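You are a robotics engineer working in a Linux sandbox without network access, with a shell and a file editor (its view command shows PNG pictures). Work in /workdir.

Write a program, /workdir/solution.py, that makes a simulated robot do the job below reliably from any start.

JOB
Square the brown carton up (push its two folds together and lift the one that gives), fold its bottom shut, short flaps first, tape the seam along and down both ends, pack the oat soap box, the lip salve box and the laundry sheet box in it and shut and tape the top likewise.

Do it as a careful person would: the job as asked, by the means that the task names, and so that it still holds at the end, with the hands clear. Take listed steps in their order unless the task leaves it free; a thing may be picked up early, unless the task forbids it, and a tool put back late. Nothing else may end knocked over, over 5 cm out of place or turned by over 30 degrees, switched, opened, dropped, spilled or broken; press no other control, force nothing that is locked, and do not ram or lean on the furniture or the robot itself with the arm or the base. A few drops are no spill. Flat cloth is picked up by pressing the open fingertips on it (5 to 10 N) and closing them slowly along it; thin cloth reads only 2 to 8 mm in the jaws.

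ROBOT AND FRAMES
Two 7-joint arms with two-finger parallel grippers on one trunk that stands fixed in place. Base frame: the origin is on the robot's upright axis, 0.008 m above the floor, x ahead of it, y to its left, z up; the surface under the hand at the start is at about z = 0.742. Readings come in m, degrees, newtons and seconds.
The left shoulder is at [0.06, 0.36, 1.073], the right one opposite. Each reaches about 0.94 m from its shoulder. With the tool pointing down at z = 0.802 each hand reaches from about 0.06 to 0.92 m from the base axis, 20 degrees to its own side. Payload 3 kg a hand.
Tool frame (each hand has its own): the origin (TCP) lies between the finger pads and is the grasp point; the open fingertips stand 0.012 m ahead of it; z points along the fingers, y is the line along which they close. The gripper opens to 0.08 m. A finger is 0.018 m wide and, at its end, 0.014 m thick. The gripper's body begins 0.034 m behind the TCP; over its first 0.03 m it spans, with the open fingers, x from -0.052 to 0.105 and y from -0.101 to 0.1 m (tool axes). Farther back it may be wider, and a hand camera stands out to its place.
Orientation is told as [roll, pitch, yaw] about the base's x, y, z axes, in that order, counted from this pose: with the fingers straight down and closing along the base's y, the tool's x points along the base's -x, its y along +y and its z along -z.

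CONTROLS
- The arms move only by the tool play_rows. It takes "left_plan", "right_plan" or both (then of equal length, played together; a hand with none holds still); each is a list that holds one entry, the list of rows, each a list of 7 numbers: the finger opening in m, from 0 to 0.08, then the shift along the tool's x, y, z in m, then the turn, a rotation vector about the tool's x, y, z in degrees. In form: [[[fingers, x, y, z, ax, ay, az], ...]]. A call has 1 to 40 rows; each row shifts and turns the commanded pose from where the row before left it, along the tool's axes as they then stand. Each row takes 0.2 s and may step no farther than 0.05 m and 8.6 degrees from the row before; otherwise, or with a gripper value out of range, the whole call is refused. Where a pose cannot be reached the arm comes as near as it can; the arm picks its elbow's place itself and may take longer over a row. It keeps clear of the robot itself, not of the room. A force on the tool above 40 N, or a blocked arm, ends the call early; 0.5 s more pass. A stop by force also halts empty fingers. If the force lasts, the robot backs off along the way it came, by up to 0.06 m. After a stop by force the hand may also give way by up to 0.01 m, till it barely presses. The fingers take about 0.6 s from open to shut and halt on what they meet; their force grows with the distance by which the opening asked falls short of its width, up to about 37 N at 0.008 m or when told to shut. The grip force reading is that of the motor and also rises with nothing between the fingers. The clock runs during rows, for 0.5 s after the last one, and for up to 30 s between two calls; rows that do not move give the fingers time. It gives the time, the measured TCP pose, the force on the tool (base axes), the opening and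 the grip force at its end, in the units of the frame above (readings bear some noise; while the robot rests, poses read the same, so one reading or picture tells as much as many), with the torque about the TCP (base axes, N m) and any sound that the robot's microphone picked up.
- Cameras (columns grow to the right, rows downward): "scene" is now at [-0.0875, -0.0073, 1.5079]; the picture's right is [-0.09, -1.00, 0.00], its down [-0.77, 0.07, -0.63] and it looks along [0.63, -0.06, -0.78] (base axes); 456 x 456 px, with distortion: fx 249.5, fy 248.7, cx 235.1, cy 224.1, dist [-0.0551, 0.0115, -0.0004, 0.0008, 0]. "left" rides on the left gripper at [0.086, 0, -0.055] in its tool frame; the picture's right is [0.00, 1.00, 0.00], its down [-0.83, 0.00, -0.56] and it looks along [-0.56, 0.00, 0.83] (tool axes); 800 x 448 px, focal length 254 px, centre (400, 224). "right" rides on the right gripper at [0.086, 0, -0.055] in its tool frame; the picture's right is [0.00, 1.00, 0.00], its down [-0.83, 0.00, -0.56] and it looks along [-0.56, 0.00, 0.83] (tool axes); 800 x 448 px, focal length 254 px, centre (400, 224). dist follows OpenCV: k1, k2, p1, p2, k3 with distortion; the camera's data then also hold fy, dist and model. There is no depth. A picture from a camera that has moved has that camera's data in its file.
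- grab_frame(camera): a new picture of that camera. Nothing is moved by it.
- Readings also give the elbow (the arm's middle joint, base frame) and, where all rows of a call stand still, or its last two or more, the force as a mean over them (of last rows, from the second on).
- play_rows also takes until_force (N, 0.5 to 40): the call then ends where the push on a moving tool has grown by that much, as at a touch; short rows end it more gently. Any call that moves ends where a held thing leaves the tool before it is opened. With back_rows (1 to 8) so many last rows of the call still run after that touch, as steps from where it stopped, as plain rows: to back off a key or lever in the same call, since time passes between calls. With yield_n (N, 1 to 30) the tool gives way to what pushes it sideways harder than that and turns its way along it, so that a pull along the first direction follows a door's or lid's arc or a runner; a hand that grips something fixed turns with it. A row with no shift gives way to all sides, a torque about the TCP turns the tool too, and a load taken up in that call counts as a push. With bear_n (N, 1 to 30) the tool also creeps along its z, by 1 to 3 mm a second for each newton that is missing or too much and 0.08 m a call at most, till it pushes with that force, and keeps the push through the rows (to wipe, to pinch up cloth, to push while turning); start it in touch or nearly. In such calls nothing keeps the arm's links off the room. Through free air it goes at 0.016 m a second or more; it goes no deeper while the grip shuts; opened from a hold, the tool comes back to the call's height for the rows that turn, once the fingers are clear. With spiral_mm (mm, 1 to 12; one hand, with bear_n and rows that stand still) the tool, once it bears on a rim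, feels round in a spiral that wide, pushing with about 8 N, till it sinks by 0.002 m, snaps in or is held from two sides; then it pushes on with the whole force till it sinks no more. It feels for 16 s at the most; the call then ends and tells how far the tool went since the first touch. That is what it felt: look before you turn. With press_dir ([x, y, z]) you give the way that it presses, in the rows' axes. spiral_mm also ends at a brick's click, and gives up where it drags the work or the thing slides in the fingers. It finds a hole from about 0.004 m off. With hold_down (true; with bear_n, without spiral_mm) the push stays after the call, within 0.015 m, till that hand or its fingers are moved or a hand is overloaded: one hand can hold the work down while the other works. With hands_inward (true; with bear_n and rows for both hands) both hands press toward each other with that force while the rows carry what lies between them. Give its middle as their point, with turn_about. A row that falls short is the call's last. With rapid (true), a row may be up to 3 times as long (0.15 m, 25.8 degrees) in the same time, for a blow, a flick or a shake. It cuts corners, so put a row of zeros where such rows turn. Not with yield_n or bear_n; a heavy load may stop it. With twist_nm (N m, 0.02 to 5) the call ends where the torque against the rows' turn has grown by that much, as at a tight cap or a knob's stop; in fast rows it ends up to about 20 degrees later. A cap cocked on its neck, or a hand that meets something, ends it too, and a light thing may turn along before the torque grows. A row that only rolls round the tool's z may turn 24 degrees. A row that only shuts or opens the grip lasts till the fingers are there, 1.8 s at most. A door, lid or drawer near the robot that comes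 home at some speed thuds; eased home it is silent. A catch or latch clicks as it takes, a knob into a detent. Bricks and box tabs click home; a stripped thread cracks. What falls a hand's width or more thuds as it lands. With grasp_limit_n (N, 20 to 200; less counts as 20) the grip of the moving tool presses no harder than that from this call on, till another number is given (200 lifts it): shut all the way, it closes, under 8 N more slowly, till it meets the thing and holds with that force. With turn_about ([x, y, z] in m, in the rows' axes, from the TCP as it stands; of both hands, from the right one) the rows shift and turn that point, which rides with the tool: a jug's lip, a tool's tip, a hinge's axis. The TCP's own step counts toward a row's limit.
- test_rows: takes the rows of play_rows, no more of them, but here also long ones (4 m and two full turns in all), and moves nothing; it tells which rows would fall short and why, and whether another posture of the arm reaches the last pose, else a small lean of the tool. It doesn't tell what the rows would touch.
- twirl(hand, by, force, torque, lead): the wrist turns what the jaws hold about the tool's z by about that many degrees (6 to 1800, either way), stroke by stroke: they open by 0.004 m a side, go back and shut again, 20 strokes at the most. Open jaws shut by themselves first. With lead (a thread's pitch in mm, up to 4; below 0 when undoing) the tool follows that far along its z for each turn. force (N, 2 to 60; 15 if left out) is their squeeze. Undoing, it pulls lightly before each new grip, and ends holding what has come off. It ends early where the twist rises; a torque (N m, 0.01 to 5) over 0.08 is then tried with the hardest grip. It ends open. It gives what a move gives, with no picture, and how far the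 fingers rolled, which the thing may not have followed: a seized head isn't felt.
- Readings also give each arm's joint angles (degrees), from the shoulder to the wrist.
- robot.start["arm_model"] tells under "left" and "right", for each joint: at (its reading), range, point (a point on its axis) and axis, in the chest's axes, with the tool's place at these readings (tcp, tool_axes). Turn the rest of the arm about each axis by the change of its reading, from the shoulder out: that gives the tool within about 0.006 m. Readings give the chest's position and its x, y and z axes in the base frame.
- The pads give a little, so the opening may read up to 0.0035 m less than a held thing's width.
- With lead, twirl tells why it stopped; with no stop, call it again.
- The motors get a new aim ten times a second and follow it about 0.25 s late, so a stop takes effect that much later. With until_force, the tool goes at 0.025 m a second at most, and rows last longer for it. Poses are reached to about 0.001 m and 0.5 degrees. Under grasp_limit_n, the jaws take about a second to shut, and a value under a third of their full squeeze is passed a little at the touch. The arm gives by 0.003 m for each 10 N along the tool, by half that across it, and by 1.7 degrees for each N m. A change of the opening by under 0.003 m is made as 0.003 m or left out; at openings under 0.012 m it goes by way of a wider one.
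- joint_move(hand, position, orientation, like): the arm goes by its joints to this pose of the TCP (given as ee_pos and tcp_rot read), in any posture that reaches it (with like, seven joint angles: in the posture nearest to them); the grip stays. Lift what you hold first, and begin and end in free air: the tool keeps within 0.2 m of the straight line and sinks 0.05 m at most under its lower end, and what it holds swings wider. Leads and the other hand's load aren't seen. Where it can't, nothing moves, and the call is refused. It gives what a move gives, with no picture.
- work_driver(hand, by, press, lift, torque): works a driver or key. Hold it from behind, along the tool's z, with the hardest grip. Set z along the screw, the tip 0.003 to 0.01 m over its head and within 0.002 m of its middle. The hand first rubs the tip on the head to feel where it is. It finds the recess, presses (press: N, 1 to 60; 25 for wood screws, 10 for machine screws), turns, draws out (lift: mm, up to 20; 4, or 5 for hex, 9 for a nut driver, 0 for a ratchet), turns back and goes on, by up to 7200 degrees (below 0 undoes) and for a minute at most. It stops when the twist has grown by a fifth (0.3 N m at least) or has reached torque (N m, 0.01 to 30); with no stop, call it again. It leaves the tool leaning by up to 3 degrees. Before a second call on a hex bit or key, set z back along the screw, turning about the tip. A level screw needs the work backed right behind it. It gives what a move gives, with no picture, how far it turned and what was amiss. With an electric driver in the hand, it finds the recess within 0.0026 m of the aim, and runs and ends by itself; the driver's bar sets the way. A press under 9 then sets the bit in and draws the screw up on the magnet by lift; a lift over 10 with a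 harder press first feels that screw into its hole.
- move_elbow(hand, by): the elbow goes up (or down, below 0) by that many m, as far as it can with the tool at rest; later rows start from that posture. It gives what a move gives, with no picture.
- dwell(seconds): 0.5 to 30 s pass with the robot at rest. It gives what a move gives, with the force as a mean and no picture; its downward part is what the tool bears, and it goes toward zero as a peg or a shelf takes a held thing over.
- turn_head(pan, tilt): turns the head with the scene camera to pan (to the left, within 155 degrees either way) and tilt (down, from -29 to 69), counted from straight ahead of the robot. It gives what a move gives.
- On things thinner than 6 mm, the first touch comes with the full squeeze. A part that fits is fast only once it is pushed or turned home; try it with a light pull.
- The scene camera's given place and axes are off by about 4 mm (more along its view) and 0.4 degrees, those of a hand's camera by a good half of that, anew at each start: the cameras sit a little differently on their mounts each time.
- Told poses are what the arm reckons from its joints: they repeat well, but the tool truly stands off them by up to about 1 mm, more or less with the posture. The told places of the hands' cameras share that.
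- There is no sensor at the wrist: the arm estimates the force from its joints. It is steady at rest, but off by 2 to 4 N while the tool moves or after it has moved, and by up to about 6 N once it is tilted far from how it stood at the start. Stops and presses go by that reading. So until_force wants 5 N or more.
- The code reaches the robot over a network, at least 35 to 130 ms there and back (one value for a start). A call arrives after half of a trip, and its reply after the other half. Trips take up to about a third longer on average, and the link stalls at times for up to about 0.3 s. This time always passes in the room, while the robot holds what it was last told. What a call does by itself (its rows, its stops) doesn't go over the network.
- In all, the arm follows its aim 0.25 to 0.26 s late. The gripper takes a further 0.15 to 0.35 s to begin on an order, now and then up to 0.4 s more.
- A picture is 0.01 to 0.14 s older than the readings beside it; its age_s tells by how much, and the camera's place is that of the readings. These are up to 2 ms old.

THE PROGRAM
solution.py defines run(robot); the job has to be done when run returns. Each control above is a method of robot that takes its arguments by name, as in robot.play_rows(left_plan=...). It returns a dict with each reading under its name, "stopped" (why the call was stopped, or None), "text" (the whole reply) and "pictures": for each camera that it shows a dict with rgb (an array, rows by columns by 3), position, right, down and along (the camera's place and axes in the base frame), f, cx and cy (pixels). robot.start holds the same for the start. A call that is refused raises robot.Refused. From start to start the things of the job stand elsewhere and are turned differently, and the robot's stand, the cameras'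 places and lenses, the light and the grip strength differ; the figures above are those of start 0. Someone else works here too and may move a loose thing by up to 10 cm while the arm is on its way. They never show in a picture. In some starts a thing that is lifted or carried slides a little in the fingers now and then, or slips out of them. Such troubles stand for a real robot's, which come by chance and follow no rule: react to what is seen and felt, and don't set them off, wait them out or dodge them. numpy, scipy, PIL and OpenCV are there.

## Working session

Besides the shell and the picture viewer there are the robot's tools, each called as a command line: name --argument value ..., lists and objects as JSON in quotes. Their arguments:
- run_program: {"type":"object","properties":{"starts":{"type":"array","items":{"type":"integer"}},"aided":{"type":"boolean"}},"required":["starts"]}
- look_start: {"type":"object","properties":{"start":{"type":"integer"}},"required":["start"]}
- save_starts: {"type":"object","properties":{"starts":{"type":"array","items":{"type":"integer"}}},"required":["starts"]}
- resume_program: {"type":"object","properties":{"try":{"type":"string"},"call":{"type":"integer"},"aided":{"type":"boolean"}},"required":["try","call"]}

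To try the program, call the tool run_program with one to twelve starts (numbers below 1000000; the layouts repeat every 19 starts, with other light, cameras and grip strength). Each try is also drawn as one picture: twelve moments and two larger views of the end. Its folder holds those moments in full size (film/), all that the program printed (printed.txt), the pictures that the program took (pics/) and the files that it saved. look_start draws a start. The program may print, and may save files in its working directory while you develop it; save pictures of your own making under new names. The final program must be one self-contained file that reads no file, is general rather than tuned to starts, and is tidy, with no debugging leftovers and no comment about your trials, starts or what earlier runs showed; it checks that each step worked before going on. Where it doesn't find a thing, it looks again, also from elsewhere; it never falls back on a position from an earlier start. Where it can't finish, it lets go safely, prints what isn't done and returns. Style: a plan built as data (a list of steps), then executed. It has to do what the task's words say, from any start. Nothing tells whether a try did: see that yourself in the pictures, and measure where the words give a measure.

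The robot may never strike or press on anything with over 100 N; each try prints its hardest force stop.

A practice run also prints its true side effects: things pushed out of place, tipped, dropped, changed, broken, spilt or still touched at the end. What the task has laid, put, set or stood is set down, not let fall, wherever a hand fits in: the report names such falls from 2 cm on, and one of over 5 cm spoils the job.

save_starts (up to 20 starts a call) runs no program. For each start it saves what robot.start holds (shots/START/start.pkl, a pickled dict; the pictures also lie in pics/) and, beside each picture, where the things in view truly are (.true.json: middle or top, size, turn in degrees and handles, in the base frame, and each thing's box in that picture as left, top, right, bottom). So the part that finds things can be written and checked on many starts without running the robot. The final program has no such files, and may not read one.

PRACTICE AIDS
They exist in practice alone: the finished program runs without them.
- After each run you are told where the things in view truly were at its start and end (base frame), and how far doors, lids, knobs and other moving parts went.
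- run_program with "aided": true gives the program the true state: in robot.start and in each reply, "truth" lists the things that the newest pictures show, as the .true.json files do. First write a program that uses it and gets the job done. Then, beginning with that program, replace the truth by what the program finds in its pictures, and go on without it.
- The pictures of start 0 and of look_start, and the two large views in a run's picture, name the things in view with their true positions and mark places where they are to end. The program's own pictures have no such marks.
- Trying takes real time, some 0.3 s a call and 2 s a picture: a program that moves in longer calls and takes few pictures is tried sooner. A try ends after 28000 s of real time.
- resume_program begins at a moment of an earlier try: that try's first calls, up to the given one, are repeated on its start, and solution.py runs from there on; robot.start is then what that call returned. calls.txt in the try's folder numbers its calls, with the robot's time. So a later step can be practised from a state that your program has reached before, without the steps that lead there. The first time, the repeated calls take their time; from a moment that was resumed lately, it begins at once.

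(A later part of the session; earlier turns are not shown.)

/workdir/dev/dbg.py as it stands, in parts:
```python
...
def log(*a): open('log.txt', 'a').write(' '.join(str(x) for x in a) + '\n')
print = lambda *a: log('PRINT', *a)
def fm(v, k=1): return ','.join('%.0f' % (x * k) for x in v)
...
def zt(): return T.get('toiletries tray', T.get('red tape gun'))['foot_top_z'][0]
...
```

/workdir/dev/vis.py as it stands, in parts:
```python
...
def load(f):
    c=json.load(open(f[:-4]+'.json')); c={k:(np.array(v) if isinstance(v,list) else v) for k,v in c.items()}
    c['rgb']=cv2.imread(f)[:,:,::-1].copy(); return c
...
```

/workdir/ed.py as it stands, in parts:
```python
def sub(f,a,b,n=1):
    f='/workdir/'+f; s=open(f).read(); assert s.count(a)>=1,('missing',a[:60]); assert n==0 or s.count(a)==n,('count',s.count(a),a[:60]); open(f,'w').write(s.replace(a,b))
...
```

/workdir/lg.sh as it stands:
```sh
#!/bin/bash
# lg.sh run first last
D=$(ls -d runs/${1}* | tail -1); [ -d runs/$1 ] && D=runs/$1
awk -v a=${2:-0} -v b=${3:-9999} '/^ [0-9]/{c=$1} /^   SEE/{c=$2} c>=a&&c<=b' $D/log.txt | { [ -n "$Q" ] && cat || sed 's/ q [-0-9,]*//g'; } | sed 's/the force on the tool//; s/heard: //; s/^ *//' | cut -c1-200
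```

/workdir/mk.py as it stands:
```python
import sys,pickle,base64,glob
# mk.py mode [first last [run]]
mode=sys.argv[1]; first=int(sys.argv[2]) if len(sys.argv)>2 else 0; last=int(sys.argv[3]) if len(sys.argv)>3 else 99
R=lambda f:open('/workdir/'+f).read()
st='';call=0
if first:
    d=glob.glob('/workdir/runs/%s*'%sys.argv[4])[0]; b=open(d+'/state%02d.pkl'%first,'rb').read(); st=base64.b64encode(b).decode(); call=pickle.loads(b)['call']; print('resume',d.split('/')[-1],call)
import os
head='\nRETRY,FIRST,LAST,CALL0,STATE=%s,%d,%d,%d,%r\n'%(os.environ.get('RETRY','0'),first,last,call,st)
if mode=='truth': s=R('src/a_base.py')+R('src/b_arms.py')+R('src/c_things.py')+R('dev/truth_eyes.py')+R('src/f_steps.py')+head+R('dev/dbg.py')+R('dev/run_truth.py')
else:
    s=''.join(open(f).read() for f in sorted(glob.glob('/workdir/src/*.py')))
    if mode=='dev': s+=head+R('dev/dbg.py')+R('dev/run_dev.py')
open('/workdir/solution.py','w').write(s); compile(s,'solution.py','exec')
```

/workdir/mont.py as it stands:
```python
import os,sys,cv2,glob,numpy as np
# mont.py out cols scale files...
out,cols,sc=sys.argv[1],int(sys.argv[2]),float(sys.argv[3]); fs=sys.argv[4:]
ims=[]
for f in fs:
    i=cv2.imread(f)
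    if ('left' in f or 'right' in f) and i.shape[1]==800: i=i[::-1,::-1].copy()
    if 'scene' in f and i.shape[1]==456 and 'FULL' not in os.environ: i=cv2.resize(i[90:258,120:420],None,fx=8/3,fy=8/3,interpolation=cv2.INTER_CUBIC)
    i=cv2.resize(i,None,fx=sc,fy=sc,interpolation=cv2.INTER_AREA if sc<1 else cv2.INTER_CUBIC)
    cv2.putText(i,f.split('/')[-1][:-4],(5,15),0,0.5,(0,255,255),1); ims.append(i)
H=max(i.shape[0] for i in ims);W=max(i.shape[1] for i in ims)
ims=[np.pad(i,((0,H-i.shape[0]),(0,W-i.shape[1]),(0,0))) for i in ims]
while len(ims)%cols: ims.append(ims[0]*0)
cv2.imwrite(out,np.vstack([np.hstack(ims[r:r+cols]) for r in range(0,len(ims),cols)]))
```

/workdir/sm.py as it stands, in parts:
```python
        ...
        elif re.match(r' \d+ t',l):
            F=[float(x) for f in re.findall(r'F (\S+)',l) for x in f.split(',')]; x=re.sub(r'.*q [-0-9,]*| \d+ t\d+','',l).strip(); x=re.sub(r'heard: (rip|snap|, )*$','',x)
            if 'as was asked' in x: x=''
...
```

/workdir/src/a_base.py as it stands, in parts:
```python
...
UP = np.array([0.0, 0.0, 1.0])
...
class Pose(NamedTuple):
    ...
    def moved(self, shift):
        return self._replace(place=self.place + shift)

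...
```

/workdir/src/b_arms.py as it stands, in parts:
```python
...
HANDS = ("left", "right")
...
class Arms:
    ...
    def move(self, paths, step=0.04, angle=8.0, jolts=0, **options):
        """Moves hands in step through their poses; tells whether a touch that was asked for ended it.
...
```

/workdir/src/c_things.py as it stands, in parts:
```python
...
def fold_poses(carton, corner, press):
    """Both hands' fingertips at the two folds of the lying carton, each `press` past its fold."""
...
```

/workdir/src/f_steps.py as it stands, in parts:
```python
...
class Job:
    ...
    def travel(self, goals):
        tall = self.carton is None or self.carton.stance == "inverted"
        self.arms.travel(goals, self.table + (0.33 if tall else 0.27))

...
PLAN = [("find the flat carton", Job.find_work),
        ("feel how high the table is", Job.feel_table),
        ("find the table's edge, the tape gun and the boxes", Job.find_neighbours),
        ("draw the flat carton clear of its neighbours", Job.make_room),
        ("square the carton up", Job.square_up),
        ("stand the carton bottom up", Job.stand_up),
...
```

```bash
cd /workdir && cat dev/dbg.py dev/run_dev.py; cat dev/see.py; cat ed.py pic.sh; ls runs | tail -8
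```

```text
# ======================================================= development harness
import pickle, base64, traceback, time as _time
np.set_printoptions(precision=4, suppress=True, linewidth=200)
T = {}; CALL = [CALL0]; JOB = [None]; LASTPIC = {}
def log(*a): open('log.txt', 'a').write(' '.join(str(x) for x in a) + '\n')
print = lambda *a: log('PRINT', *a)
def fm(v, k=1): return ','.join('%.0f' % (x * k) for x in v)
def show(c):
    s = '(%s) %.1f' % (fm(c.foot, 1000), c.heading)
    return s + (' %s c%.1f f%s' % (c.stance[:3], c.corner, fm(c.flaps)) if isinstance(c, Carton) else '')
def zt(): return T.get('toiletries tray', T.get('red tape gun'))['foot_top_z'][0]
def true_gun():
    g = T['red tape gun']; p = np.array(g['handles'][0]) + 0.056 * level(g['yaw']); p[2] = zt(); return Gun(p, g['yaw'])
def true_box(n):
    g = T[n]; p = np.array(g['centre']); p[2] = g['foot_top_z'][0]; return Box(p, g['yaw'], *BOXES[n])
def true_carton(guess):
    N = lambda n: T.get('brown carton ' + n); f = np.array(T['brown carton']['centre']); b = np.array(N('back wall')['centre']); l = np.array(N('left wall')['centre'])
    th = N('left wall')['now']; u = unit((np.array(N('back wall')['pivot']) - np.array(N('left wall')['pivot'])) * [1, 1, 0])
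    if T['brown carton']['tilt'] < 45:
        f[2] = zt(); return Carton(f, azimuth(u) + 90, 'lying', th)
    M = (f + b) / 2; st = 'inverted' if M[2] - zt() > 0.09 else 'upright'; mz = M[2]; M[2] = zt()
    c = Carton(M, wrap(azimuth(u) + 90, guess.heading, 180), st); w = unit(b - f); w = w * np.sign(w @ c.ahead)
    fl = list(guess.flaps)
    for n, t in T.items():
        if n.endswith('flap') and t['pivot'][2] > mz and t['_call'] > CALL[0] - 3:
            d = np.array(t['pivot']) - M; fl[int(np.argmax([-d @ c.right, d @ c.right, -d @ c.ahead, d @ c.ahead]))] = t['now']
    return replace(c, corner=90 - abs(th - 90) * np.sign(w @ c.right), flaps=tuple(fl))
def dump_view(guess, true, **kw):
    pickle.dump(dict(guess=guess.__dict__, true=true.__dict__, pics=dict(LASTPIC), T=T, reading={k: v for k, v in JOB[0].arms.reading.items() if k not in ('pictures', 'truth')}, **kw), open('view%03d.pkl' % CALL[0], 'wb'))
def note(o):
    tr = o.get('truth')
    if tr:
        for t in (tr.get('things', []) if isinstance(tr, dict) else tr): T[t['name']] = dict(t, _call=CALL[0])
class Spy:
    def __init__(s, robot):
        s.r = robot; s.start = dict(robot.start); s.Refused = robot.Refused; note(s.start)
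        if STATE: s.start.setdefault('arm_model', STATE['arm_model'])
    def __getattr__(s, name):
        def call(**kw):
            CALL[0] += 1
            o = getattr(s.r, name)(**kw)
            if name == 'grab_frame': note(o); LASTPIC[kw['camera']] = CALL[0]
            elif 'left_ee_pos' in o:
                hs = [h for h in HANDS if h + '_plan' in kw or np.abs(o[h + '_wrist_force']).max() > 6]
                extra = [l[:150] for l in o['text'].split('\n') if not l.startswith(('time', 'left_', 'right_', 'chest', 'head', 'stops so', 'left joints', 'right joints'))]
                log(' %d t%.0f' % (CALL[0], o['time']), *['| %s %s F %s w%.1f q %s' % (h[0], fm(o[h + '_ee_pos'], 1000), fm(o[h + '_wrist_force']), o[h + '_width'] * 1000, fm(o[h + '_joint angles'])) for h in hs], *extra)
            return o
        return call
def enc(v):
    if isinstance(v, Thing): return ('@', type(v).__name__, {k: ('%', tuple(x)) if isinstance(x, Colour) else x for k, x in v.__dict__.items()})
    if isinstance(v, dict): return {k: enc(x) for k, x in v.items()}
    if type(v).__name__ == 'Room': return ('#', v.__dict__)
    return v
def dec(v):
    if isinstance(v, tuple) and len(v) and isinstance(v[0], str):
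        if v[0] == '@': return globals()[v[1]](**dec(v[2]))
        if v[0] == '%': return Colour(*v[1])
        if v[0] == '#': r = Room.__new__(Room); r.__dict__.update(v[1]); return r
    if isinstance(v, dict): return {k: dec(x) for k, x in v.items()}
    return v
STATE = pickle.loads(base64.b64decode(STATE)) if STATE else None
def err(a, t, per=360):
    if a is None: return 'NONE'
    s = '%s/%.1f' % (fm(a.foot - t.foot, 1000), wrap(a.heading - t.heading, 0, per))
    return s + (' c%.0f f%s' % (a.corner - t.corner, fm(np.subtract(a.flaps, t.flaps))) if isinstance(a, Carton) else '')
def spied(name, find):
    def call(views, thing, *a):
        t0 = _time.time(); found = find(views, thing, *a); t = None
        try: t = {'carton': lambda: true_carton(thing), 'gun': true_gun, 'box': lambda: true_box(next(n for n in BOXES if BOXES[n][1] == thing.colour))}[name]()
        except Exception: pass
        if name == 'carton' and T.get('brown carton', {}).get('_call', -9) < CALL[0] - 2: t = None
        q = 'q%.2f,%.2f' % (contrast(views, found), edge_support(views, found).mean()) if found else ''
        log('   SEE', CALL[0], name, 'r%s' % (a[:1] or '?'), *(('true', show(t), 'err', err(found, t, 180 if name == 'box' else 360)) if t else (show(found) if found else 'NONE',)), q)
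        pickle.dump(dict(name=name, guess=enc(thing), true=t and enc(t), found=found and enc(found), args=a, views=[(v.tag, v.place, v.axes, v.hands) for v in views]), open('see%03d_%s%d.pkl' % (CALL[0], name, len(SEES)), 'wb')); SEES.append(1)
        return found
    return call
SEES = []
find_carton, find_gun, find_box = spied('carton', find_carton), spied('gun', find_gun), spied('box', find_box)
_vi = View.__init__
def _view_init(s, picture, hands): _vi(s, picture, hands); s.tag = CALL[0]; s.hands = hands
View.__init__ = _view_init
_ts = taped_share
def taped_share(views, carton):
    r = _ts(views, carton); log('NOTE taped %.2f' % r); return r
_pt = Job.press_tape
def _press(s, *a):
    r = _pt(s, *a); log('NOTE missed' if r[0] else '   pressed', r[0], 'depth %.0f' % (1000 * r[1])); return r
Job.press_tape = _press
_choose = choose
def choose(options, margins, favour=0):
    t0 = _time.time(); o = _choose(options, margins, favour)
    if len(options) > 100:
        v = list(margins(o)); log('   CHOSE', show(o) if isinstance(o, Thing) else [show(x) if isinstance(x, Thing) else round(float(x), 2) for x in o], 'm%.0f#%d %.0fs' % (min(v), np.argmin(v), _time.time() - t0))
    return o
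_run = run; _Job = Job; _PLAN = list(PLAN)
def run(robot):
    global Job
    if STATE: T.update(STATE['T'])
    robot = Spy(robot); job = JOB[0] = _Job(robot); Job = lambda r: job
    if STATE:
        job.__dict__.update(dec(STATE['job'])); job.eyes.offsets = STATE['offsets']
    def wrapped(i, name, step):
        def call(job, *args):
            if i not in BEGUN:
                BEGUN.add(i); pickle.dump(dict(call=CALL[0], T=T, offsets=job.eyes.offsets, arm_model=robot.start['arm_model'], job=enc({k: v for k, v in job.__dict__.items() if k not in ('arms', 'eyes', 'views')})), open('state%02d.pkl' % i, 'wb'))
            if i > LAST: raise StopIteration
            log('STEP', i, name, 'call', CALL[0], 't%.0f' % job.arms.reading['time'])
            try: step(job, *args)
            except (Trouble, robot.Refused) as e:
                log('TROUBLE', i, [(f.name, f.lineno) for f in traceback.extract_tb(e.__traceback__)[1:] if f.name not in ('move', 'travel', 'call')], str(e)[:150])
                for c in ('scene', 'left', 'right'): robot.grab_frame(camera=c)
                if not RETRY: raise StopIteration
                raise
            if i == 2: log('   table %.4f edge %s' % (job.table, show(job.edge)), 'true %.4f' % zt() if 'toiletries tray' in T else '')
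        return call
    BEGUN = set(); PLAN[:] = [(n, wrapped(i, n, s), *a) for i, (n, s, *a) in enumerate(_PLAN) if i >= FIRST]
    try: _run(robot); log('END t%.0f' % job.arms.reading['time'])
    except StopIteration: log('STOPPED')
    except Exception: log('CRASH', traceback.format_exc()[-900:])
for f in ('off2','tr','draw'): exec(open('/workdir/dev/%s.py'%f).read())
from vis import load
import os
def dec(v):
    if isinstance(v, tuple) and len(v) and isinstance(v[0], str):
        if v[0] == '@': return globals()[v[1]](**dec(v[2]))
        if v[0] == '%':
            return min([c for _,c in BOXES.values()],key=lambda c:abs(np.mean(c.hue)-np.mean(v[1][0])))
    if isinstance(v, dict): return {k: dec(x) for k, x in v.items()}
    return v
def picfile(d,tag):
    P=sorted(glob.glob(d+'/pics/*.png'),key=lambda p:int(os.path.basename(p).split('_')[0])); C=[int(l.split()[0]) for l in open(d+'/calls.txt') if 'grab_frame' in l]
    return dict(zip(C[::-1],P[::-1]))[tag]
def see(f):
    o=dec(pickle.load(open(f,'rb'))); V=[]
    for tag,place,axes,hands in o['views']:
        p=load(picfile(os.path.dirname(f),tag)); v=View(p,hands); v.place,v.axes,v.rgb=place,axes,p['rgb']; V.append(v)
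    o['V']=V; return o
def sees(run,call='*',name='*'): return sorted(glob.glob('/workdir/runs/%s*/see%s_%s*.pkl'%(run,call if call=='*' else '%03d'%int(call),name)))
def refind(o): return globals()['find_'+o['name']](o['V'],o['guess'],*o['args'])
if __name__=='__main__' and os.path.basename(sys.argv[0])=='see.py':
    ims=[]; crop=os.environ.get('FULL') is None
    for a in sys.argv[1:]:
        o=see(sees(*a.split(':'))[0]); ims+=[draw(v,[t for t in (o['true'] or o['guess'],o['found']) if t],400 if crop else 330,crop) for v in o['V']]
    sheet(ims,min(len(ims),4 if crop else 2))
def sub(f,a,b,n=1):
    f='/workdir/'+f; s=open(f).read(); assert s.count(a)>=1,('missing',a[:60]); assert n==0 or s.count(a)==n,('count',s.count(a),a[:60]); open(f,'w').write(s.replace(a,b))
def between(f,a,b,new):
    f='/workdir/'+f; s=open(f).read(); i=s.index(a); j=s.index(b,i+1) if b else len(s); open(f,'w').write(s[:i]+new+s[j:])
#!/bin/bash
# pic.sh run lastN cols scale
D=$(ls -d runs/${1}* | tail -1); rm -f m.png; python3 mont.py m.png ${3:-2} ${4:-1} $(ls $D/pics/*.png | tail -${2:-2})
033_start0
035_start1
036_start1
036_start16
036_start9
037_start11
037_start13
037_start2
```

```bash
cd /workdir && grep -n "^STEP" runs/037_start2/log.txt | tail -8; awk '/^STEP 18/{p=1} p' runs/037_start2/log.txt | sed 's/ q [-0-9,]*//g; s/the force on the tool//; s/heard: //; s/^ *//' | cut -c1-170
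```

```text
153:STEP 14 spread the top's long flaps call 139 t353
162:STEP 15 pack the oat soap box call 149 t379
177:STEP 16 pack the lip salve box call 163 t419
192:STEP 17 pack the laundry sheet box call 177 t457
207:STEP 18 fold the top's short flaps call 191 t496
216:STEP 19 fold the top's long flaps call 201 t542
224:STEP 20 turn the top's seam toward the taping arm call 210 t566
236:STEP 21 tape the top's seam along and down both ends call 223 t594
STEP 18 fold the top's short flaps call 191 t496
192 t507 | l 399,-250,908 F -1,0,0 w79.8 | r 740,-113,940 F 0,0,-1 w80.0
SEE 194 carton r0 true (571,-182,757) 111.6 upr c92.2 f0,-0,-60,-53 err -0,1,1/0.1 c1 f0,0,-0,1 q0.76,0.76
195 t513 | l 451,-229,831 F 1,-1,4 w80.0 | r 690,-132,841 F -1,0,4 w80.0
196 t529
197 t531 | l 459,-226,862 F -2,-0,-2 w79.8 | r 682,-136,891 F -2,1,0 w80.0
198 t539 | l 517,-88,1143 F -2,-1,-0 w79.8 | r 589,-286,1143 F -0,1,0 w80.0
199 t542
SEE 201 carton r0.25 true (571,-182,757) 111.6 upr c92.3 f86,87,-60,-53 err -0,1,1/0.3 c0 f4,21,-1,1 q0.67,0.87
STEP 19 fold the top's long flaps call 201 t542
202 t546 | l 502,-10,873 F -1,-2,0 w69.8 | r 639,-352,871 F -2,1,-2 w70.0
SEE 204 carton r0 true (571,-182,757) 111.6 upr c92.3 f86,87,-60,-53 err -1,1,1/-0.4 c1 f4,21,-1,1 q0.81,0.83
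205 t555 | l 557,-146,882 F -4,4,10 w69.6 | r 585,-213,878 F -1,-2,8 w70.0
206 t561 | l 557,-146,882 F -3,4,9 w69.6 | r 585,-213,878 F 0,-2,6 w70.0
207 t563 | l 548,-126,915 F -1,-1,-0 w69.8 | r 592,-233,913 F -0,0,-0 w70.0
208 t566 | l 516,-86,1145 F -2,-1,-1 w79.8 | r 589,-287,1143 F -1,0,0 w80.0
SEE 210 carton r0.25 true (570,-182,757) 112.4 upr c91.6 f88,88,45,38 err -0,1,1/-0.3 c0 f2,21,1,2 q0.78,0.85
STEP 20 turn the top's seam toward the taping arm call 210 t566
CHOSE [0.0, 90.0, -0.16] m16#9 2s
211 t572 | l 525,-72,823 F 0,-1,-0 w79.8 | r 613,-286,821 F -2,1,-2 w80.0
SEE 213 carton r0 true (570,-182,757) 112.4 upr c91.6 f88,88,45,38 err NONE 
214 t575 | l 515,-85,1146 F -0,-1,-1 w79.8 | r 588,-286,1143 F -2,1,0 w80.0
SEE 216 carton r0.25 true (570,-182,757) 112.4 upr c91.6 f88,88,45,38 err -0,1,1/-0.3 c0 f2,21,1,2 q0.78,0.84
217 t579 | l 525,-72,824 F -0,-0,-1 w79.8 | r 612,-287,821 F -1,2,-2 w80.0
218 t587 | l 569,-246,824 F 1,2,-0 w79.8 | r 570,-432,818 F -1,2,-1 w80.0
219 t589 | l 569,-222,824 F -0,-1,0 w79.8 | r 570,-455,819 F -0,3,-1 w80.0
220 t592 | l 516,-246,1147 F -1,-1,-1 w79.8 | r 589,-446,1141 F -0,1,-1 w80.0
221 t594
SEE 223 carton r0.25 true (573,-338,757) 90.8 upr c91.6 f88,88,45,38 err -0,1,1/-0.2 c1 f2,21,0,2 q0.76,0.89
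STEP 21 tape the top's seam along and down both ends call 223 t594
224 t600 | l 497,-338,959 F -2,-1,0 w59.8 | r 439,-500,1117 F 0,1,0 w80.0
SEE 226 carton r0 true (573,-338,757) 90.8 upr c91.6 f88,88,45,38 err -1,2,1/-0.1 c-1 f2,21,0,2 q0.68,0.68
227 t604 | l 498,-340,878 F -3,1,14 w59.2
228 t606 | l 498,-340,878 F -3,-0,12 w59.2 | r 560,-662,886 F -1,-0,1 w80.0
SEE 229 gun r0.16 true (557,-663,757) 9.0 err 2,0,1/0.5 q0.89,0.96
230 t609 | l 498,-340,878 F -3,0,12 w59.2 | r 558,-662,786 F 1,1,1 w60.0
231 t611 | l 498,-340,878 F -3,-0,12 w59.2 | r 558,-663,785 F -1,1,0 w22.0
232 t612 | l 498,-340,878 F -3,0,12 w59.2 | r 558,-663,886 F 0,1,-3 w22.0
233 t618 | l 498,-340,877 F -3,-0,12 w59.6 | r 717,-337,998 F -2,4,-8 w22.0
234 t619 | l 498,-340,877 F -3,0,12 w59.6 | r 708,-337,998 F -1,3,-8 w22.0
235 t620 | l 498,-340,877 F -3,0,12 w59.6 | r 695,-337,999 F 2,3,-8 w22.0 rip
236 t622 | l 498,-340,877 F -4,0,12 w59.6 | r 695,-337,1014 F 1,3,-8 w22.0
237 t622 | l 498,-340,877 F -4,1,13 w59.6 | r 693,-337,1014 F 3,2,-7 w22.0 rip
238 t624 | l 498,-340,877 F -3,1,12 w59.6 | r 693,-337,1032 F 2,2,-10 w22.0 rip
pressed 0 depth 7
239 t626 | l 498,-340,877 F -2,-1,11 w59.4 | r 687,-337,1054 F 0,4,-8 w22.0
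240 t627 | l 498,-340,876 F -0,-4,10 w59.2 | r 667,-336,1056 F 1,4,6 w22.0 rip
241 t629 | l 498,-340,876 F -0,-5,10 w59.2 | r 646,-336,1056 F 0,4,7 w22.0 rip
242 t630 | l 498,-340,876 F -0,-4,10 w59.2 | r 626,-337,1056 F 1,4,6 w22.0 rip
pressed 0 depth 5
243 t632 | l 498,-338,920 F -1,-1,-1 w59.8 | r 626,-337,1056 F 0,4,7 w22.0 rip
244 t633 | l 495,-178,920 F -2,-1,-0 w59.8 | r 626,-336,1056 F -1,3,8 w22.0
245 t638 | l 570,-173,920 F -1,-1,-0 w79.8
246 t641 | l 572,-274,877 F -2,2,10 w79.6
247 t643 | l 572,-274,877 F -2,2,10 w79.6 | r 598,-337,1056 F 0,3,6 w22.0 rip
248 t645 | l 572,-274,877 F -2,1,9 w79.6 | r 562,-337,1055 F -1,3,8 w22.0
249 t646 | l 572,-274,877 F -2,2,10 w79.6 | r 562,-337,1055 F -2,3,15 w22.0
250 t646 | l 572,-274,877 F -1,1,10 w79.6 | r 562,-337,1055 F -2,3,21 w22.0
251 t649 | l 572,-274,877 F -2,2,10 w79.6 | r 527,-338,1050 F -1,5,11 w22.4
252 t650 | l 572,-274,877 F -2,1,10 w79.6 | r 527,-338,1049 F -3,4,19 w22.4
253 t652 | l 572,-274,877 F -2,2,10 w79.6 | r 492,-338,1042 F -1,3,6 w22.8
254 t652 | l 572,-274,877 F -2,2,10 w79.6 | r 491,-338,1042 F -3,4,11 w22.8
255 t654 | l 572,-274,877 F -3,2,10 w79.6 | r 457,-338,1034 F -0,3,2 w23.4
256 t656 | l 572,-274,877 F -2,2,10 w79.6 | r 422,-339,1028 F -3,3,2 w23.4
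257 t658 | l 572,-274,877 F -2,2,10 w79.6 | r 389,-339,1020 F -2,4,-1 w23.4 snap
258 t660 | l 572,-274,877 F -3,3,11 w79.6 | r 354,-340,1012 F -1,3,-1 w23.4
NOTE missed 7 depth 13
259 t662 | l 572,-278,876 F -2,-1,11 w79.6
260 t666 | l 572,-278,876 F -3,-0,11 w79.6 | r 300,-340,965 F -1,4,-9 w22.0
261 t667 | l 572,-278,876 F -2,-2,10 w79.6 | r 308,-340,963 F -4,4,-9 w22.0
262 t668 | l 573,-278,876 F -0,-2,10 w79.6 | r 309,-340,963 F -6,4,-8 w22.0
263 t668 | l 573,-277,876 F 2,-2,10 w79.6 | r 311,-340,963 F -8,3,-9 w22.0
264 t669 | l 574,-277,876 F 3,-2,10 w79.6 | r 312,-340,963 F -9,4,-8 w22.0
265 t670 | l 574,-277,876 F 4,-3,9 w79.6 | r 315,-340,963 F -10,2,-8 w22.0
266 t670 | l 575,-277,876 F 4,-2,9 w79.4 | r 317,-340,963 F -8,2,-9 w22.0
267 t671 | l 575,-277,876 F 5,-1,10 w79.4 | r 318,-340,963 F -9,2,-8 w22.0
268 t672 | l 575,-277,876 F 5,-1,10 w79.2 | r 320,-340,963 F -10,2,-8 w22.2
269 t673 | l 575,-277,876 F 6,-1,9 w79.2 | r 322,-339,963 F -12,3,-9 w22.4
270 t674 | l 575,-277,876 F 5,-1,10 w79.2 | r 322,-340,949 F -10,3,-8 w22.4
271 t675 | l 575,-277,876 F 5,-1,10 w79.2 | r 322,-339,933 F -10,4,-7 w22.4
NOTE missed 3 depth 17
272 t677 | l 575,-277,876 F 5,-1,9 w79.2 | r 348,-340,960 F -6,3,-10 w22.4
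273 t678 | l 575,-277,876 F 5,-2,9 w79.2 | r 358,-340,967 F -6,2,-9 w22.4
274 t678 | l 575,-277,876 F 5,-1,9 w79.2 | r 368,-340,973 F -7,1,-9 w22.4
275 t680 | l 575,-277,876 F 5,-1,10 w79.2 | r 379,-340,980 F -9,3,-8 w22.4
276 t680 | l 575,-277,876 F 5,-1,9 w79.2 | r 390,-339,984 F -10,2,-6 w22.4
277 t682 | l 575,-277,876 F 4,-0,10 w79.2 | r 343,-340,984 F -2,3,-9 w22.0
278 t685 | l 575,-277,876 F 4,0,10 w79.2 | r 344,-541,1034 F -2,2,-9 w22.0
279 t686 | l 572,-277,918 F -2,-0,-1 w79.8 | r 344,-540,1034 F -2,2,-8 w22.0
280 t693 | r 557,-663,814 F -1,-1,-4 w22.0
281 t695 | r 557,-663,785 F -0,2,-2 w22.0
282 t696 | r 557,-663,784 F -2,1,2 w60.0
283 t701 | l 518,-244,1144 F -1,-1,-0 w79.8 | r 589,-443,1140 F -1,1,0 w80.0
284 t703
SEE 286 carton r0.25 true (576,-322,757) 87.9 upr c91.7 f90,90,90,90 err -0,1,1/-0.3 c1 f0,0,-0,-0 q0.89,0.94
NOTE taped 0.45
TROUBLE 21 [('tape', 1347)] the tape does not hold all along
STOPPED
```

```bash
cd /workdir && ls runs/037_start2 | grep -v "^see\|^state" ; python3 - <<'E'
import pickle,numpy as np
for s in (18,19,21):
    T=pickle.load(open('runs/037_start2/state%02d.pkl'%s,'rb'))['T']
    for n,t in T.items():
        if 'box' in n: print(s,n,np.round(t['centre'],3),t.get('yaw'),t.get('tilt'),t.get('foot_top_z'),t['_call'])
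print(list(T))
E
ls runs/037_start2/film; grep -n "rip\|snap" runs/037_start2/log.txt | sed 's/ q [-0-9,]*//g; s/| l [^|]*//' | head -22 | cut -c1-100
```

```text
calls.txt
film
film.png
log.txt
pics
printed.txt
solution.py
18 oat soap box [ 0.572 -0.181  0.777] -68.0 0 [0.761, 0.793] 191
18 lip salve box [ 0.573 -0.18   0.804] -69.0 0 [0.793, 0.815] 191
18 laundry sheet box [ 0.574 -0.182  0.83 ] -69.0 0 [0.815, 0.845] 191
19 oat soap box [ 0.572 -0.181  0.777] -68.0 0 [0.761, 0.793] 201
19 lip salve box [ 0.573 -0.18   0.804] -69.0 0 [0.793, 0.815] 201
19 laundry sheet box [ 0.574 -0.182  0.83 ] -69.0 0 [0.815, 0.845] 201
21 oat soap box [ 0.574 -0.338  0.777] -89.0 0 [0.761, 0.793] 223
21 lip salve box [ 0.576 -0.337  0.804] -90.0 0 [0.793, 0.815] 223
21 laundry sheet box [ 0.576 -0.34   0.83 ] -90.0 0 [0.815, 0.845] 223
['brown carton', 'oat soap box', 'brown carton inside', 'lip salve box', 'laundry sheet box', 'brown carton back bottom flap', 'brown carton back wall', 'toiletries tray', 'brown carton back top flap', 'brown carton front bottom flap', 'brown carton left bottom flap', 'brown carton left wall', 'red tape gun', 'brown carton front top flap', 'brown carton left top flap', 'orange t-shirt', 'carton leaflet', 'brown carton right wall', 'brown carton right top flap', 'brown carton right bottom flap']
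00_0s.png
01_24s.png
02_60s.png
03_94s.png
04_142s.png
05_191s.png
06_240s.png
07_301s.png
08_384s.png
09_480s.png
10_603s.png
11_704s.png
94: 87 t235 | r 689,-140,1075 F 1,4,-8 w22.0 heard: rip
95: 88 t236 | r 689,-139,1091 F -0,4,-11 w22.0 heard: rip
96: 89 t238 | r 688,-140,1108 F 2,4,-9 w22.0 heard: rip
99: 91 t242 | r 662,-148,1130 F 0,4,1 w22.0 heard: rip
100: 92 t243 | r 642,-156,1130 F -1,3,1 w22.0 heard: rip
101: 93 t245 | r 623,-163,1131 F -2,2,1 w22.0 heard: rip
107: 98 t258 | r 597,-172,1130 F -2,3,2 w22.0 heard: rip
108: 99 t260 | r 564,-184,1129 F -1,4,2 w22.0 heard: rip
109: 100 t262 | r 531,-196,1126 F -0,1,1 w22.0 heard: rip
110: 101 t264 | r 498,-208,1122 F -2,3,3 w22.0 heard: rip
111: 102 t266 | r 465,-220,1117 F -2,2,1 w21.8 heard: rip
112: 103 t268 | r 432,-232,1111 F -2,4,0 w21.8 heard: rip
113: 104 t270 | r 400,-244,1103 F -1,4,-3 w21.8 heard: rip
114: 105 t272 | r 369,-254,1095 F -2,3,-1 w21.8 heard: rip
119: 109 t279 | r 327,-270,1038 F -6,2,-8 w22.0 heard: rip
121: 111 t281 | r 328,-270,1024 F -6,1,-10 w22.0 heard: rip
122: 112 t283 | r 328,-270,1008 F -7,4,-9 w22.0 heard: rip
126: 115 t286 | r 372,-254,1048 F -4,2,-10 w22.0 heard: snap
247: 235 t620 | r 695,-337,999 F 2,3,-8 w22.0 heard: rip
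249: 237 t622 | r 693,-337,1014 F 3,2,-7 w22.0 heard: rip
250: 238 t624 | r 693,-337,1032 F 2,2,-10 w22.0 heard: rip
253: 240 t627 | r 667,-336,1056 F 1,4,6 w22.0 heard: rip
```

```bash
cd /workdir && Q=1 ./lg.sh 037_start13 0 60 | cut -c1-190; python3 mont.py m.png 3 0.8 $(ls runs/037_start13/film/*.png | tail -6)
```

```text
STEP 0 find the flat carton call 0 t0
1 t3 | l 440,270,1110 F 1,1,-0 w80.0 q 13,-30,0,142,0,67,13 | r 440,-500,1110 F -1,-2,-2 w80.0 q -10,-27,-9,140,-4,67,-16
SEE 3 carton r0.45 true (707,-277,751) -18.8 lyi c2.0 f0,0,0,0 err 1,-4,-0/0.1 c0 f0,0,0,0 q0.91,0.91
STEP 1 feel how high the table is call 3 t3
4 t7 | r 684,-352,876 F -0,-0,-2 w80.0 q -1,28,2,111,-1,41,20
SEE 5 carton r0 true (707,-277,751) -18.8 lyi c2.0 f0,0,0,0 err 1,-3,-0/0.2 c0 f0,0,0,0 q0.91,0.77
6 t9 | r 684,-352,794 F -3,-2,-1 w80.0 q -0,37,1,110,-1,33,20
7 t13 | r 684,-352,776 F -4,-3,-1 w80.0 q -0,39,1,109,-2,32,20 stopped in row 16 (right hand):  changed by as much as was asked; the commanded pose now lies on the row's line, as far along a
STEP 2 find the table's edge, the tape gun and the boxes call 7 t13
SEE 7 gun r0.5 true (598,-679,751) -14.0 err 2,-2,0/-0.1 q0.78,0.88
SEE 7 box r0.35 true (794,-29,755) 61.0 err NONE 
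8 t17 | l 654,142,1100 F -0,0,2 w80.0 q 20,11,-1,102,5,62,-43
SEE 9 box r0.35 true (794,-29,755) 61.0 err 1,-3,0/1.3 q0.45,0.94
SEE 9 box r0.35 true (723,16,755) 52.0 err 0,-2,0/-0.8 q0.59,0.92
SEE 9 box r0.35 true (656,59,755) 59.0 err -0,-1,0/-0.0 q0.67,0.85
table 0.7514 edge (467,-329,751) -6.0 true 0.7510
STEP 3 draw the flat carton clear of its neighbours call 9 t17
CHOSE ['(653,-263,751) -12.7 lyi c2.0 f0,0,0,0', '(645,-262,751) -6.7 lyi c2.0 f0,0,0,0'] m19#8 1s
10 t19 | r 684,-352,776 F -8,-0,11 w80.0 q -0,39,1,109,-2,32,20
11 t22 | r 639,-336,776 F 0,-2,6 w80.0 q -1,34,3,119,-4,27,12
12 t28 | l 560,-202,1111 F 0,1,2 w80.0 q 41,30,10,74,-2,64,-11 | r 656,-443,1102 F -2,-2,-1 w80.0 q -16,10,6,101,6,72,-112
SEE 14 carton r0.25 (656,-261,751) -12.0 lyi c2.0 f0,0,0,0 q0.91,0.91
CHOSE [] m11#4 0s
STEP 4 square the carton up call 14 t28
15 t31 | l 563,-201,1111 F 0,-2,-0 w80.0 q 40,30,10,73,-2,64,-11 | r 660,-440,1102 F -4,-2,0 w80.0 q -16,10,6,100,6,72,-111
SEE 17 carton r0.25 (656,-260,751) -12.0 lyi c2.0 f0,0,0,0 q0.91,0.91
18 t40 | l 682,-133,815 F 1,1,1 w60.0 q 31,64,11,56,-3,56,-65 | r 599,-536,820 F -3,-2,-1 w50.0 q -14,28,-6,121,26,36,61
SEE 20 carton r0 true (655,-260,751) -11.8 lyi c2.0 f0,0,0,0 err -0,-2,0/-0.2 c0 f0,0,0,0 q0.89,0.76
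21 t42 | l 683,-133,766 F -0,0,1 w60.0 q 31,71,11,52,-4,54,-65 | r 598,-536,770 F -2,-4,-2 w50.0 q -16,34,-3,119,27,31,60
22 t51 | l 681,-144,766 F 4,6,-0 w60.1 q 32,73,11,47,-4,57,-64 | r 606,-500,852 F -5,-10,1 w50.0 q -11,23,-5,123,23,37,67
23 t60 | l 686,-127,770 F 3,3,5 w60.0 q 30,69,12,54,-3,53,-66 | r 623,-420,909 F -1,-6,3 w50.0 q -4,16,-4,124,20,41,79
24 t62 | l 689,-116,769 F -0,4,2 w60.0 q 29,68,12,57,-3,52,-67 | r 629,-396,914 F -2,-7,3 w50.0 q -2,16,-3,123,20,41,82
25 t66 | l 717,30,986 F 0,-2,-2 w60.0 q 15,38,14,77,-0,64,-76
26 t70 | r 652,-280,875 F -3,-2,-0 w50.0 q 6,23,0,119,20,35,92
27 t80
28 t85 | r 622,-427,911 F -2,-1,-0 w50.0 q -4,16,-5,124,20,42,78
29 t86 | r 618,-446,930 F -1,0,0 w50.0 q -5,14,-6,123,19,44,77
30 t94 | l 601,-171,1154 F 1,0,1 w80.0 q 38,37,10,55,-4,80,-14 | r 675,-370,1154 F 0,-1,-0 w80.0 q -9,11,6,92,8,79,-105
SEE 32 carton r0.25 true (674,-199,751) -29.1 lyi c35.4 f0,0,0,0 err NONE 
33 t97 | l 615,-113,1208 F 2,-1,0 w80.0 q 30,30,14,59,-0,82,-34 | r 610,-363,1200 F -2,-1,-0 w80.0 q -7,-4,5,105,6,77,-69
SEE 35 carton r0.25 true (674,-199,751) -29.1 lyi c35.4 f0,0,0,0 err 1,-1,0/-0.3 c0 f0,0,0,0 q0.90,0.90
TROUBLE 4 [('square_up', 1218)] the carton does not stay square
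STOPPED
```

View /workdir/m.png

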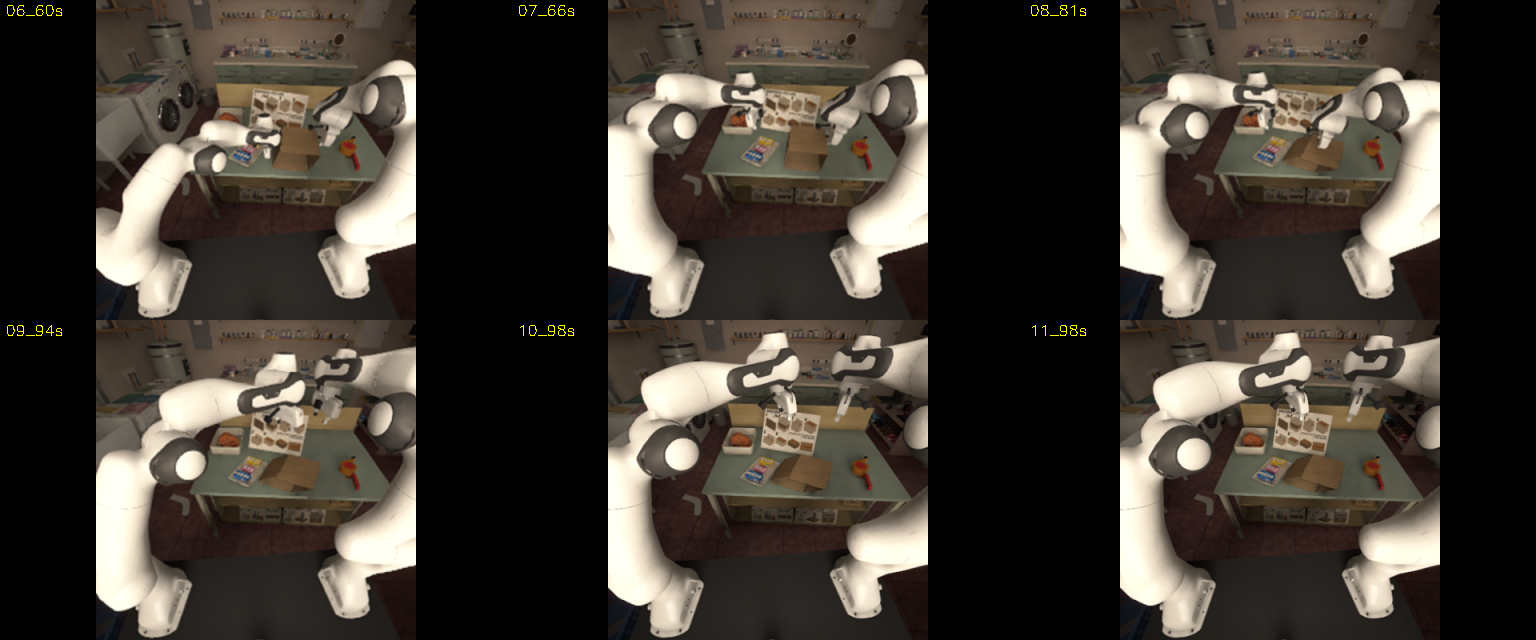

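```bash
cd /workdir && for r in 036_start1 036_start9 036_start16 037_start2; do echo $r; awk '/^STEP 4/{p=1} /^STEP 5/{p=0} p' runs/$r/log.txt | sed 's/ q [-0-9,]*//g; s/ w[0-9.]*//g' | tail -13 | cut -c1-120 | sed -n '1,7p;$p'; done; python3 - <<'E'
from PIL import Image
import glob
F=sorted(glob.glob('/workdir/runs/037_start13/film/*.png'))[5:9]
im=Image.new('RGB',(1600,400))
for i,f in enumerate(F):
    a=Image.open(f); w,h=a.size; im.paste(a.crop((int(w*.42),int(h*.28),int(w*.82),int(h*.68))).resize((400,400),Image.LANCZOS),(400*i,0))
im.save('/workdir/m.png'); print(F)
E
```

```text
036_start1
STEP 4 stand the carton bottom up call 33 t95
   CHOSE (614,-130,760) 70.0 inv c90.0 f0,0,0,0 m16#2 0s
 34 t102 | l 454,29,914 F 0,4,8 | r 441,-501,1120 F 1,-1,2
   SEE 36 carton r0 true (592,-58,760) -17.4 lyi c90.4 f0,0,0,0 err -1,0,0/-0.0 c0 f0,0,0,0 q0.72,0.83
 37 t104 | l 502,13,915 F -1,3,8
 38 t106 | l 502,13,915 F -0,3,6
 39 t112 | l 603,-45,997 F -0,1,2
   SEE 43 carton r0.25 true (610,-128,760) 70.1 inv c86.4 f0,-0,0,-1 err -1,1,0/-0.3 c2 f0,0,0,1 q0.70,0.88
036_start9
STEP 4 stand the carton bottom up call 39 t103
   CHOSE (618,-130,751) 70.0 inv c90.0 f0,0,0,0 m16#1 0s
 40 t109 | l 409,-183,907 F 1,2,1 | r 439,-502,1112 F 1,1,1
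   SEE 42 carton r0 true (576,-192,751) 16.6 lyi c90.4 f0,0,0,0 err 0,0,0/-0.2 c-1 f0,0,0,0 q0.45,0.92
 43 t110 | l 459,-184,907 F -0,2,-0
 44 t112 | l 459,-184,906 F -0,2,-0
 45 t118 | l 606,-44,989 F -0,0,-0
   SEE 49 carton r0.25 true (613,-128,751) 70.1 inv c86.9 f0,-0,0,-0 err -1,1,0/-0.4 c2 f0,0,0,0 q0.57,0.86
036_start16
STEP 4 stand the carton bottom up call 42 t125
   CHOSE (597,-249,754) 80.0 inv c90.0 f0,0,0,0 m17#0 0s
 43 t131 | l 422,-223,909 F -1,-2,-0 | r 440,-501,1115 F -1,-0,-0
   SEE 45 carton r0 true (572,-296,754) -10.2 lyi c90.8 f0,0,0,0 err 0,-2,0/-0.1 c0 f0,0,0,0 q0.72,0.87
 46 t133 | l 471,-235,909 F -1,-1,-1
 47 t134 | l 471,-236,909 F -1,-2,-1
 48 t141 | l 570,-167,992 F 1,0,1
   SEE 52 carton r0.25 true (591,-248,754) 80.3 inv c86.3 f0,-0,0,0 err -1,-1,0/-0.4 c1 f0,0,-0,-0 q0.72,0.87
037_start2
 18 t34 | l 521,-105,823 F -0,-1,-1 | r 559,-517,827 F -1,1,-0
   SEE 20 carton r0 true (534,-237,757) 4.7 lyi c2.0 f0,0,0,0 err -0,-1,1/0.6 c0 f0,0,0,0 q0.89,0.76
 21 t37 | l 522,-105,773 F -0,-0,1 | r 559,-517,778 F -1,1,-0
 22 t46 | l 523,-117,772 F -1,4,-2 | r 556,-479,858 F 0,-2,-0
 23 t54 | l 522,-100,776 F -1,2,4 | r 548,-398,916 F -0,-6,3
 24 t56 | l 521,-87,774 F -1,0,2 | r 546,-373,921 F -0,-3,5
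 25 t60 | l 507,61,993 F -1,-1,-1
   SEE 32 carton r0.25 true (535,-242,757) 5.5 lyi c91.0 f0,0,0,0 err -1,2,1/-0.5 c-0 f0,0,0,0 q0.85,0.96
['/workdir/runs/037_start13/film/05_51s.png', '/workdir/runs/037_start13/film/06_60s.png', '/workdir/runs/037_start13/film/07_66s.png', '/workdir/runs/037_start13/film/08_81s.png']
```

View /workdir/m.png

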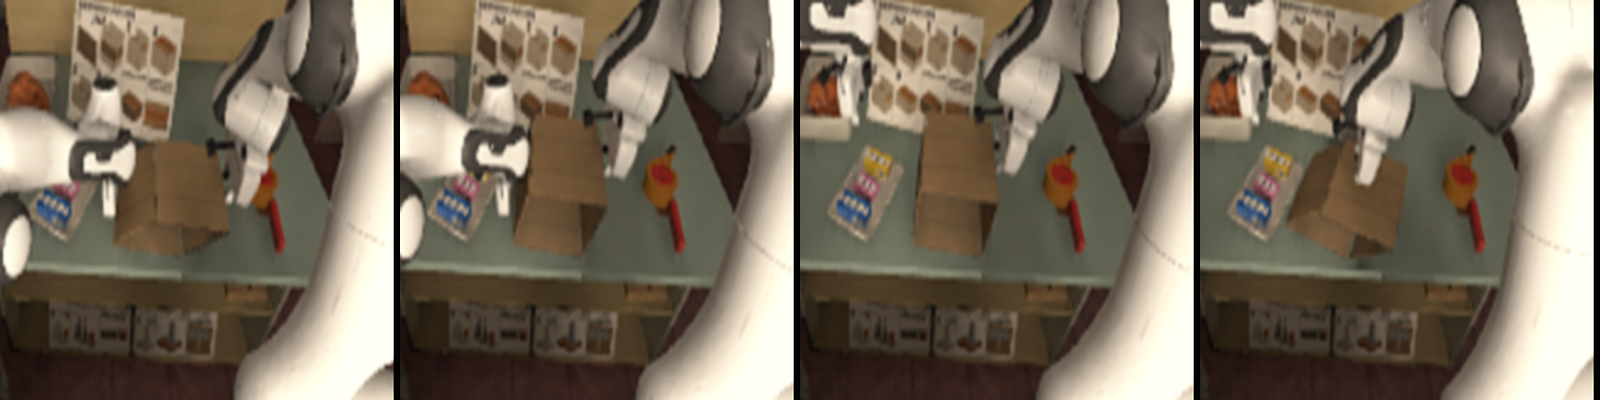

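```bash
cd /workdir && python3 - <<'E'
from ed import *
sub('mk.py',"    if mode=='dev': s+=head+R('dev/dbg.py')+R('dev/run_dev.py')","    if mode=='dev': s+=head+R('dev/dbg.py')+(R(os.environ['X']) if 'X' in os.environ else '')+R('dev/run_dev.py')")
E
cat > dev/x2.py <<'E'
def probe(job, tag=''):
    job.arms.robot.grab_frame(camera='scene'); c = T['brown carton']; l = T['brown carton left wall']
    log('   P', tag, 'tilt', c['tilt'], 'corner', l['now'], 'leftfold', fm(np.array(l['pivot']) - [0, 0, zt()], 1000))
def square_up(self):
    arms, carton = self.arms, self.carton
    first = min(carton.corner, 80)
    beside = fold_poses(carton, first, -0.01)
    self.travel({hand: beside[hand].moved(0.05 * UP) for hand in HANDS})
    arms.move(beside, step=0.006)
    for press in (-0.004, 0, 0.003, 0.006, 0.009):
        arms.move(fold_poses(carton, 2, press), step=0.004, jolts=3); probe(self, press)
    for corner in (2, 4, 6, 10, 14, 20, 28, 36):
        arms.move(fold_poses(carton, corner, np.interp(corner, [6, 20, 35], [0.011, 0.005, 0.003])), step=0.004, jolts=3); probe(self, corner)
        if corner in (2, 10): arms.robot.grab_frame(camera='left'); arms.robot.grab_frame(camera='right')
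PLAN[4] = ('sq', square_up)
E
X=dev/x2.py python3 mk.py dev 4 4 037_start13
```

```text
resume 037_start13 14
```

resume_program --try "037_start13" --call 14 --aided true

```text
start 13: the program ran to its end; ended at 55 s after 32 calls; force stops 0; side effects: care carton right is still touched; care carton back is still touched; care carton left is still touched; picture: runs/038_start13/film.png
truly, at the start (base frame, m): brown carton middle [0.707, -0.277, 0.753], turned -109.0 degrees; oat soap box middle [0.794, -0.029, 0.771], turned 61.0 degrees; brown carton inside top [0.665, -0.262, 0.83], turned -109.0 degrees; lip salve box middle [0.723, 0.016, 0.766], turned 52.0 degrees; laundry sheet box middle [0.656, 0.059, 0.77], turned 59.0 degrees; brown carton back bottom flap middle [0.575, -0.39, 0.762], turned to 0.0 degrees (shut 90.0, open 0.0); brown carton back wall middle [0.659, -0.419, 0.762], turned to 178.0 degrees (shut 90.0, open 0.0); toiletries tray middle [0.727, 0.014, 0.756], turned 57.0 degrees; brown carton front bottom flap middle [0.623, -0.248, 0.753], turned to 0.0 degrees (shut 90.0, open 0.0); brown carton left bottom flap middle [0.638, -0.216, 0.759], turned to 0.0 degrees (shut 90.0, open 0.0); brown carton back top flap middle [0.744, -0.447, 0.762], turned to 0.0 degrees (shut 90.0, open 0.0); brown carton left wall middle [0.719, -0.243, 0.759], turned to 2.0 degrees (shut 90.0, open 0.0); brown carton front top flap middle [0.792, -0.305, 0.753], turned to 0.0 degrees (shut 90.0, open 0.0); brown carton left top flap middle [0.799, -0.27, 0.759], turned to 0.0 degrees (shut 90.0, open 0.0); red tape gun middle [0.639, -0.671, 0.78], turned -14.0 degrees
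truly, at the end (base frame, m): brown carton middle [0.655, -0.26, 0.753], turned -102.0 degrees; oat soap box middle [0.794, -0.029, 0.771], turned 61.0 degrees; brown carton inside top [0.612, -0.251, 0.83], turned -102.0 degrees; lip salve box middle [0.723, 0.016, 0.766], turned 52.0 degrees; laundry sheet box middle [0.656, 0.059, 0.77], turned 59.0 degrees; brown carton left wall middle [0.666, -0.212, 0.799], turned to 34.9 degrees (shut 90.0, open 0.0); brown carton left top flap middle [0.749, -0.23, 0.799], turned to 0.0 degrees (shut 90.0, open 0.0); brown carton left bottom flap middle [0.583, -0.194, 0.799], turned to 0.0 degrees (shut 90.0, open 0.0); brown carton back wall middle [0.63, -0.381, 0.842], turned to 145.1 degrees (shut 90.0, open 0.0); brown carton right bottom flap middle [0.537, -0.412, 0.796], turned to -0.0 degrees (shut 90.0, open 0.0); brown carton front top flap middle [0.742, -0.279, 0.753], turned to 0.0 degrees (shut 90.0, open 0.0); brown carton back top flap middle [0.717, -0.399, 0.842], turned to 0.0 degrees (shut 90.0, open 0.0); brown carton back bottom flap middle [0.543, -0.362, 0.842], turned to 0.0 degrees (shut 90.0, open 0.0); brown carton front bottom flap middle [0.569, -0.242, 0.753], turned to 0.0 degrees (shut 90.0, open 0.0); toiletries tray middle [0.727, 0.014, 0.756], turned 57.0 degrees; red tape gun middle [0.639, -0.671, 0.78], turned -14.0 degrees
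truly, parts that move: brown carton back bottom flap turns from 90 (shut) to 0 (open) degrees: 0 at the start, 0 to 0 on the way, 0 at the end; brown carton back wall turns from 90 (shut) to 0 (open) degrees: 178 at the start, 145.1 to 178 on the way, 145.1 at the end; brown carton front bottom flap turns from 90 (shut) to 0 (open) degrees: 0 at the start, 0 to 0 on the way, 0 at the end; brown carton left bottom flap turns from 90 (shut) to 0 (open) degrees: 0 at the start, 0 to 0 on the way, 0 at the end; brown carton back top flap turns from 90 (shut) to 0 (open) degrees: 0 at the start, 0 to 0 on the way, 0 at the end; brown carton left wall turns from 90 (shut) to 0 (open) degrees: 2 at the start, 2 to 34.9 on the way, 34.9 at the end; brown carton front top flap turns from 90 (shut) to 0 (open) degrees: 0 at the start, 0 to 0 on the way, 0 at the end; brown carton left top flap turns from 90 (shut) to 0 (open) degrees: 0 at the start, 0 to 0 on the way, 0 at the end
```

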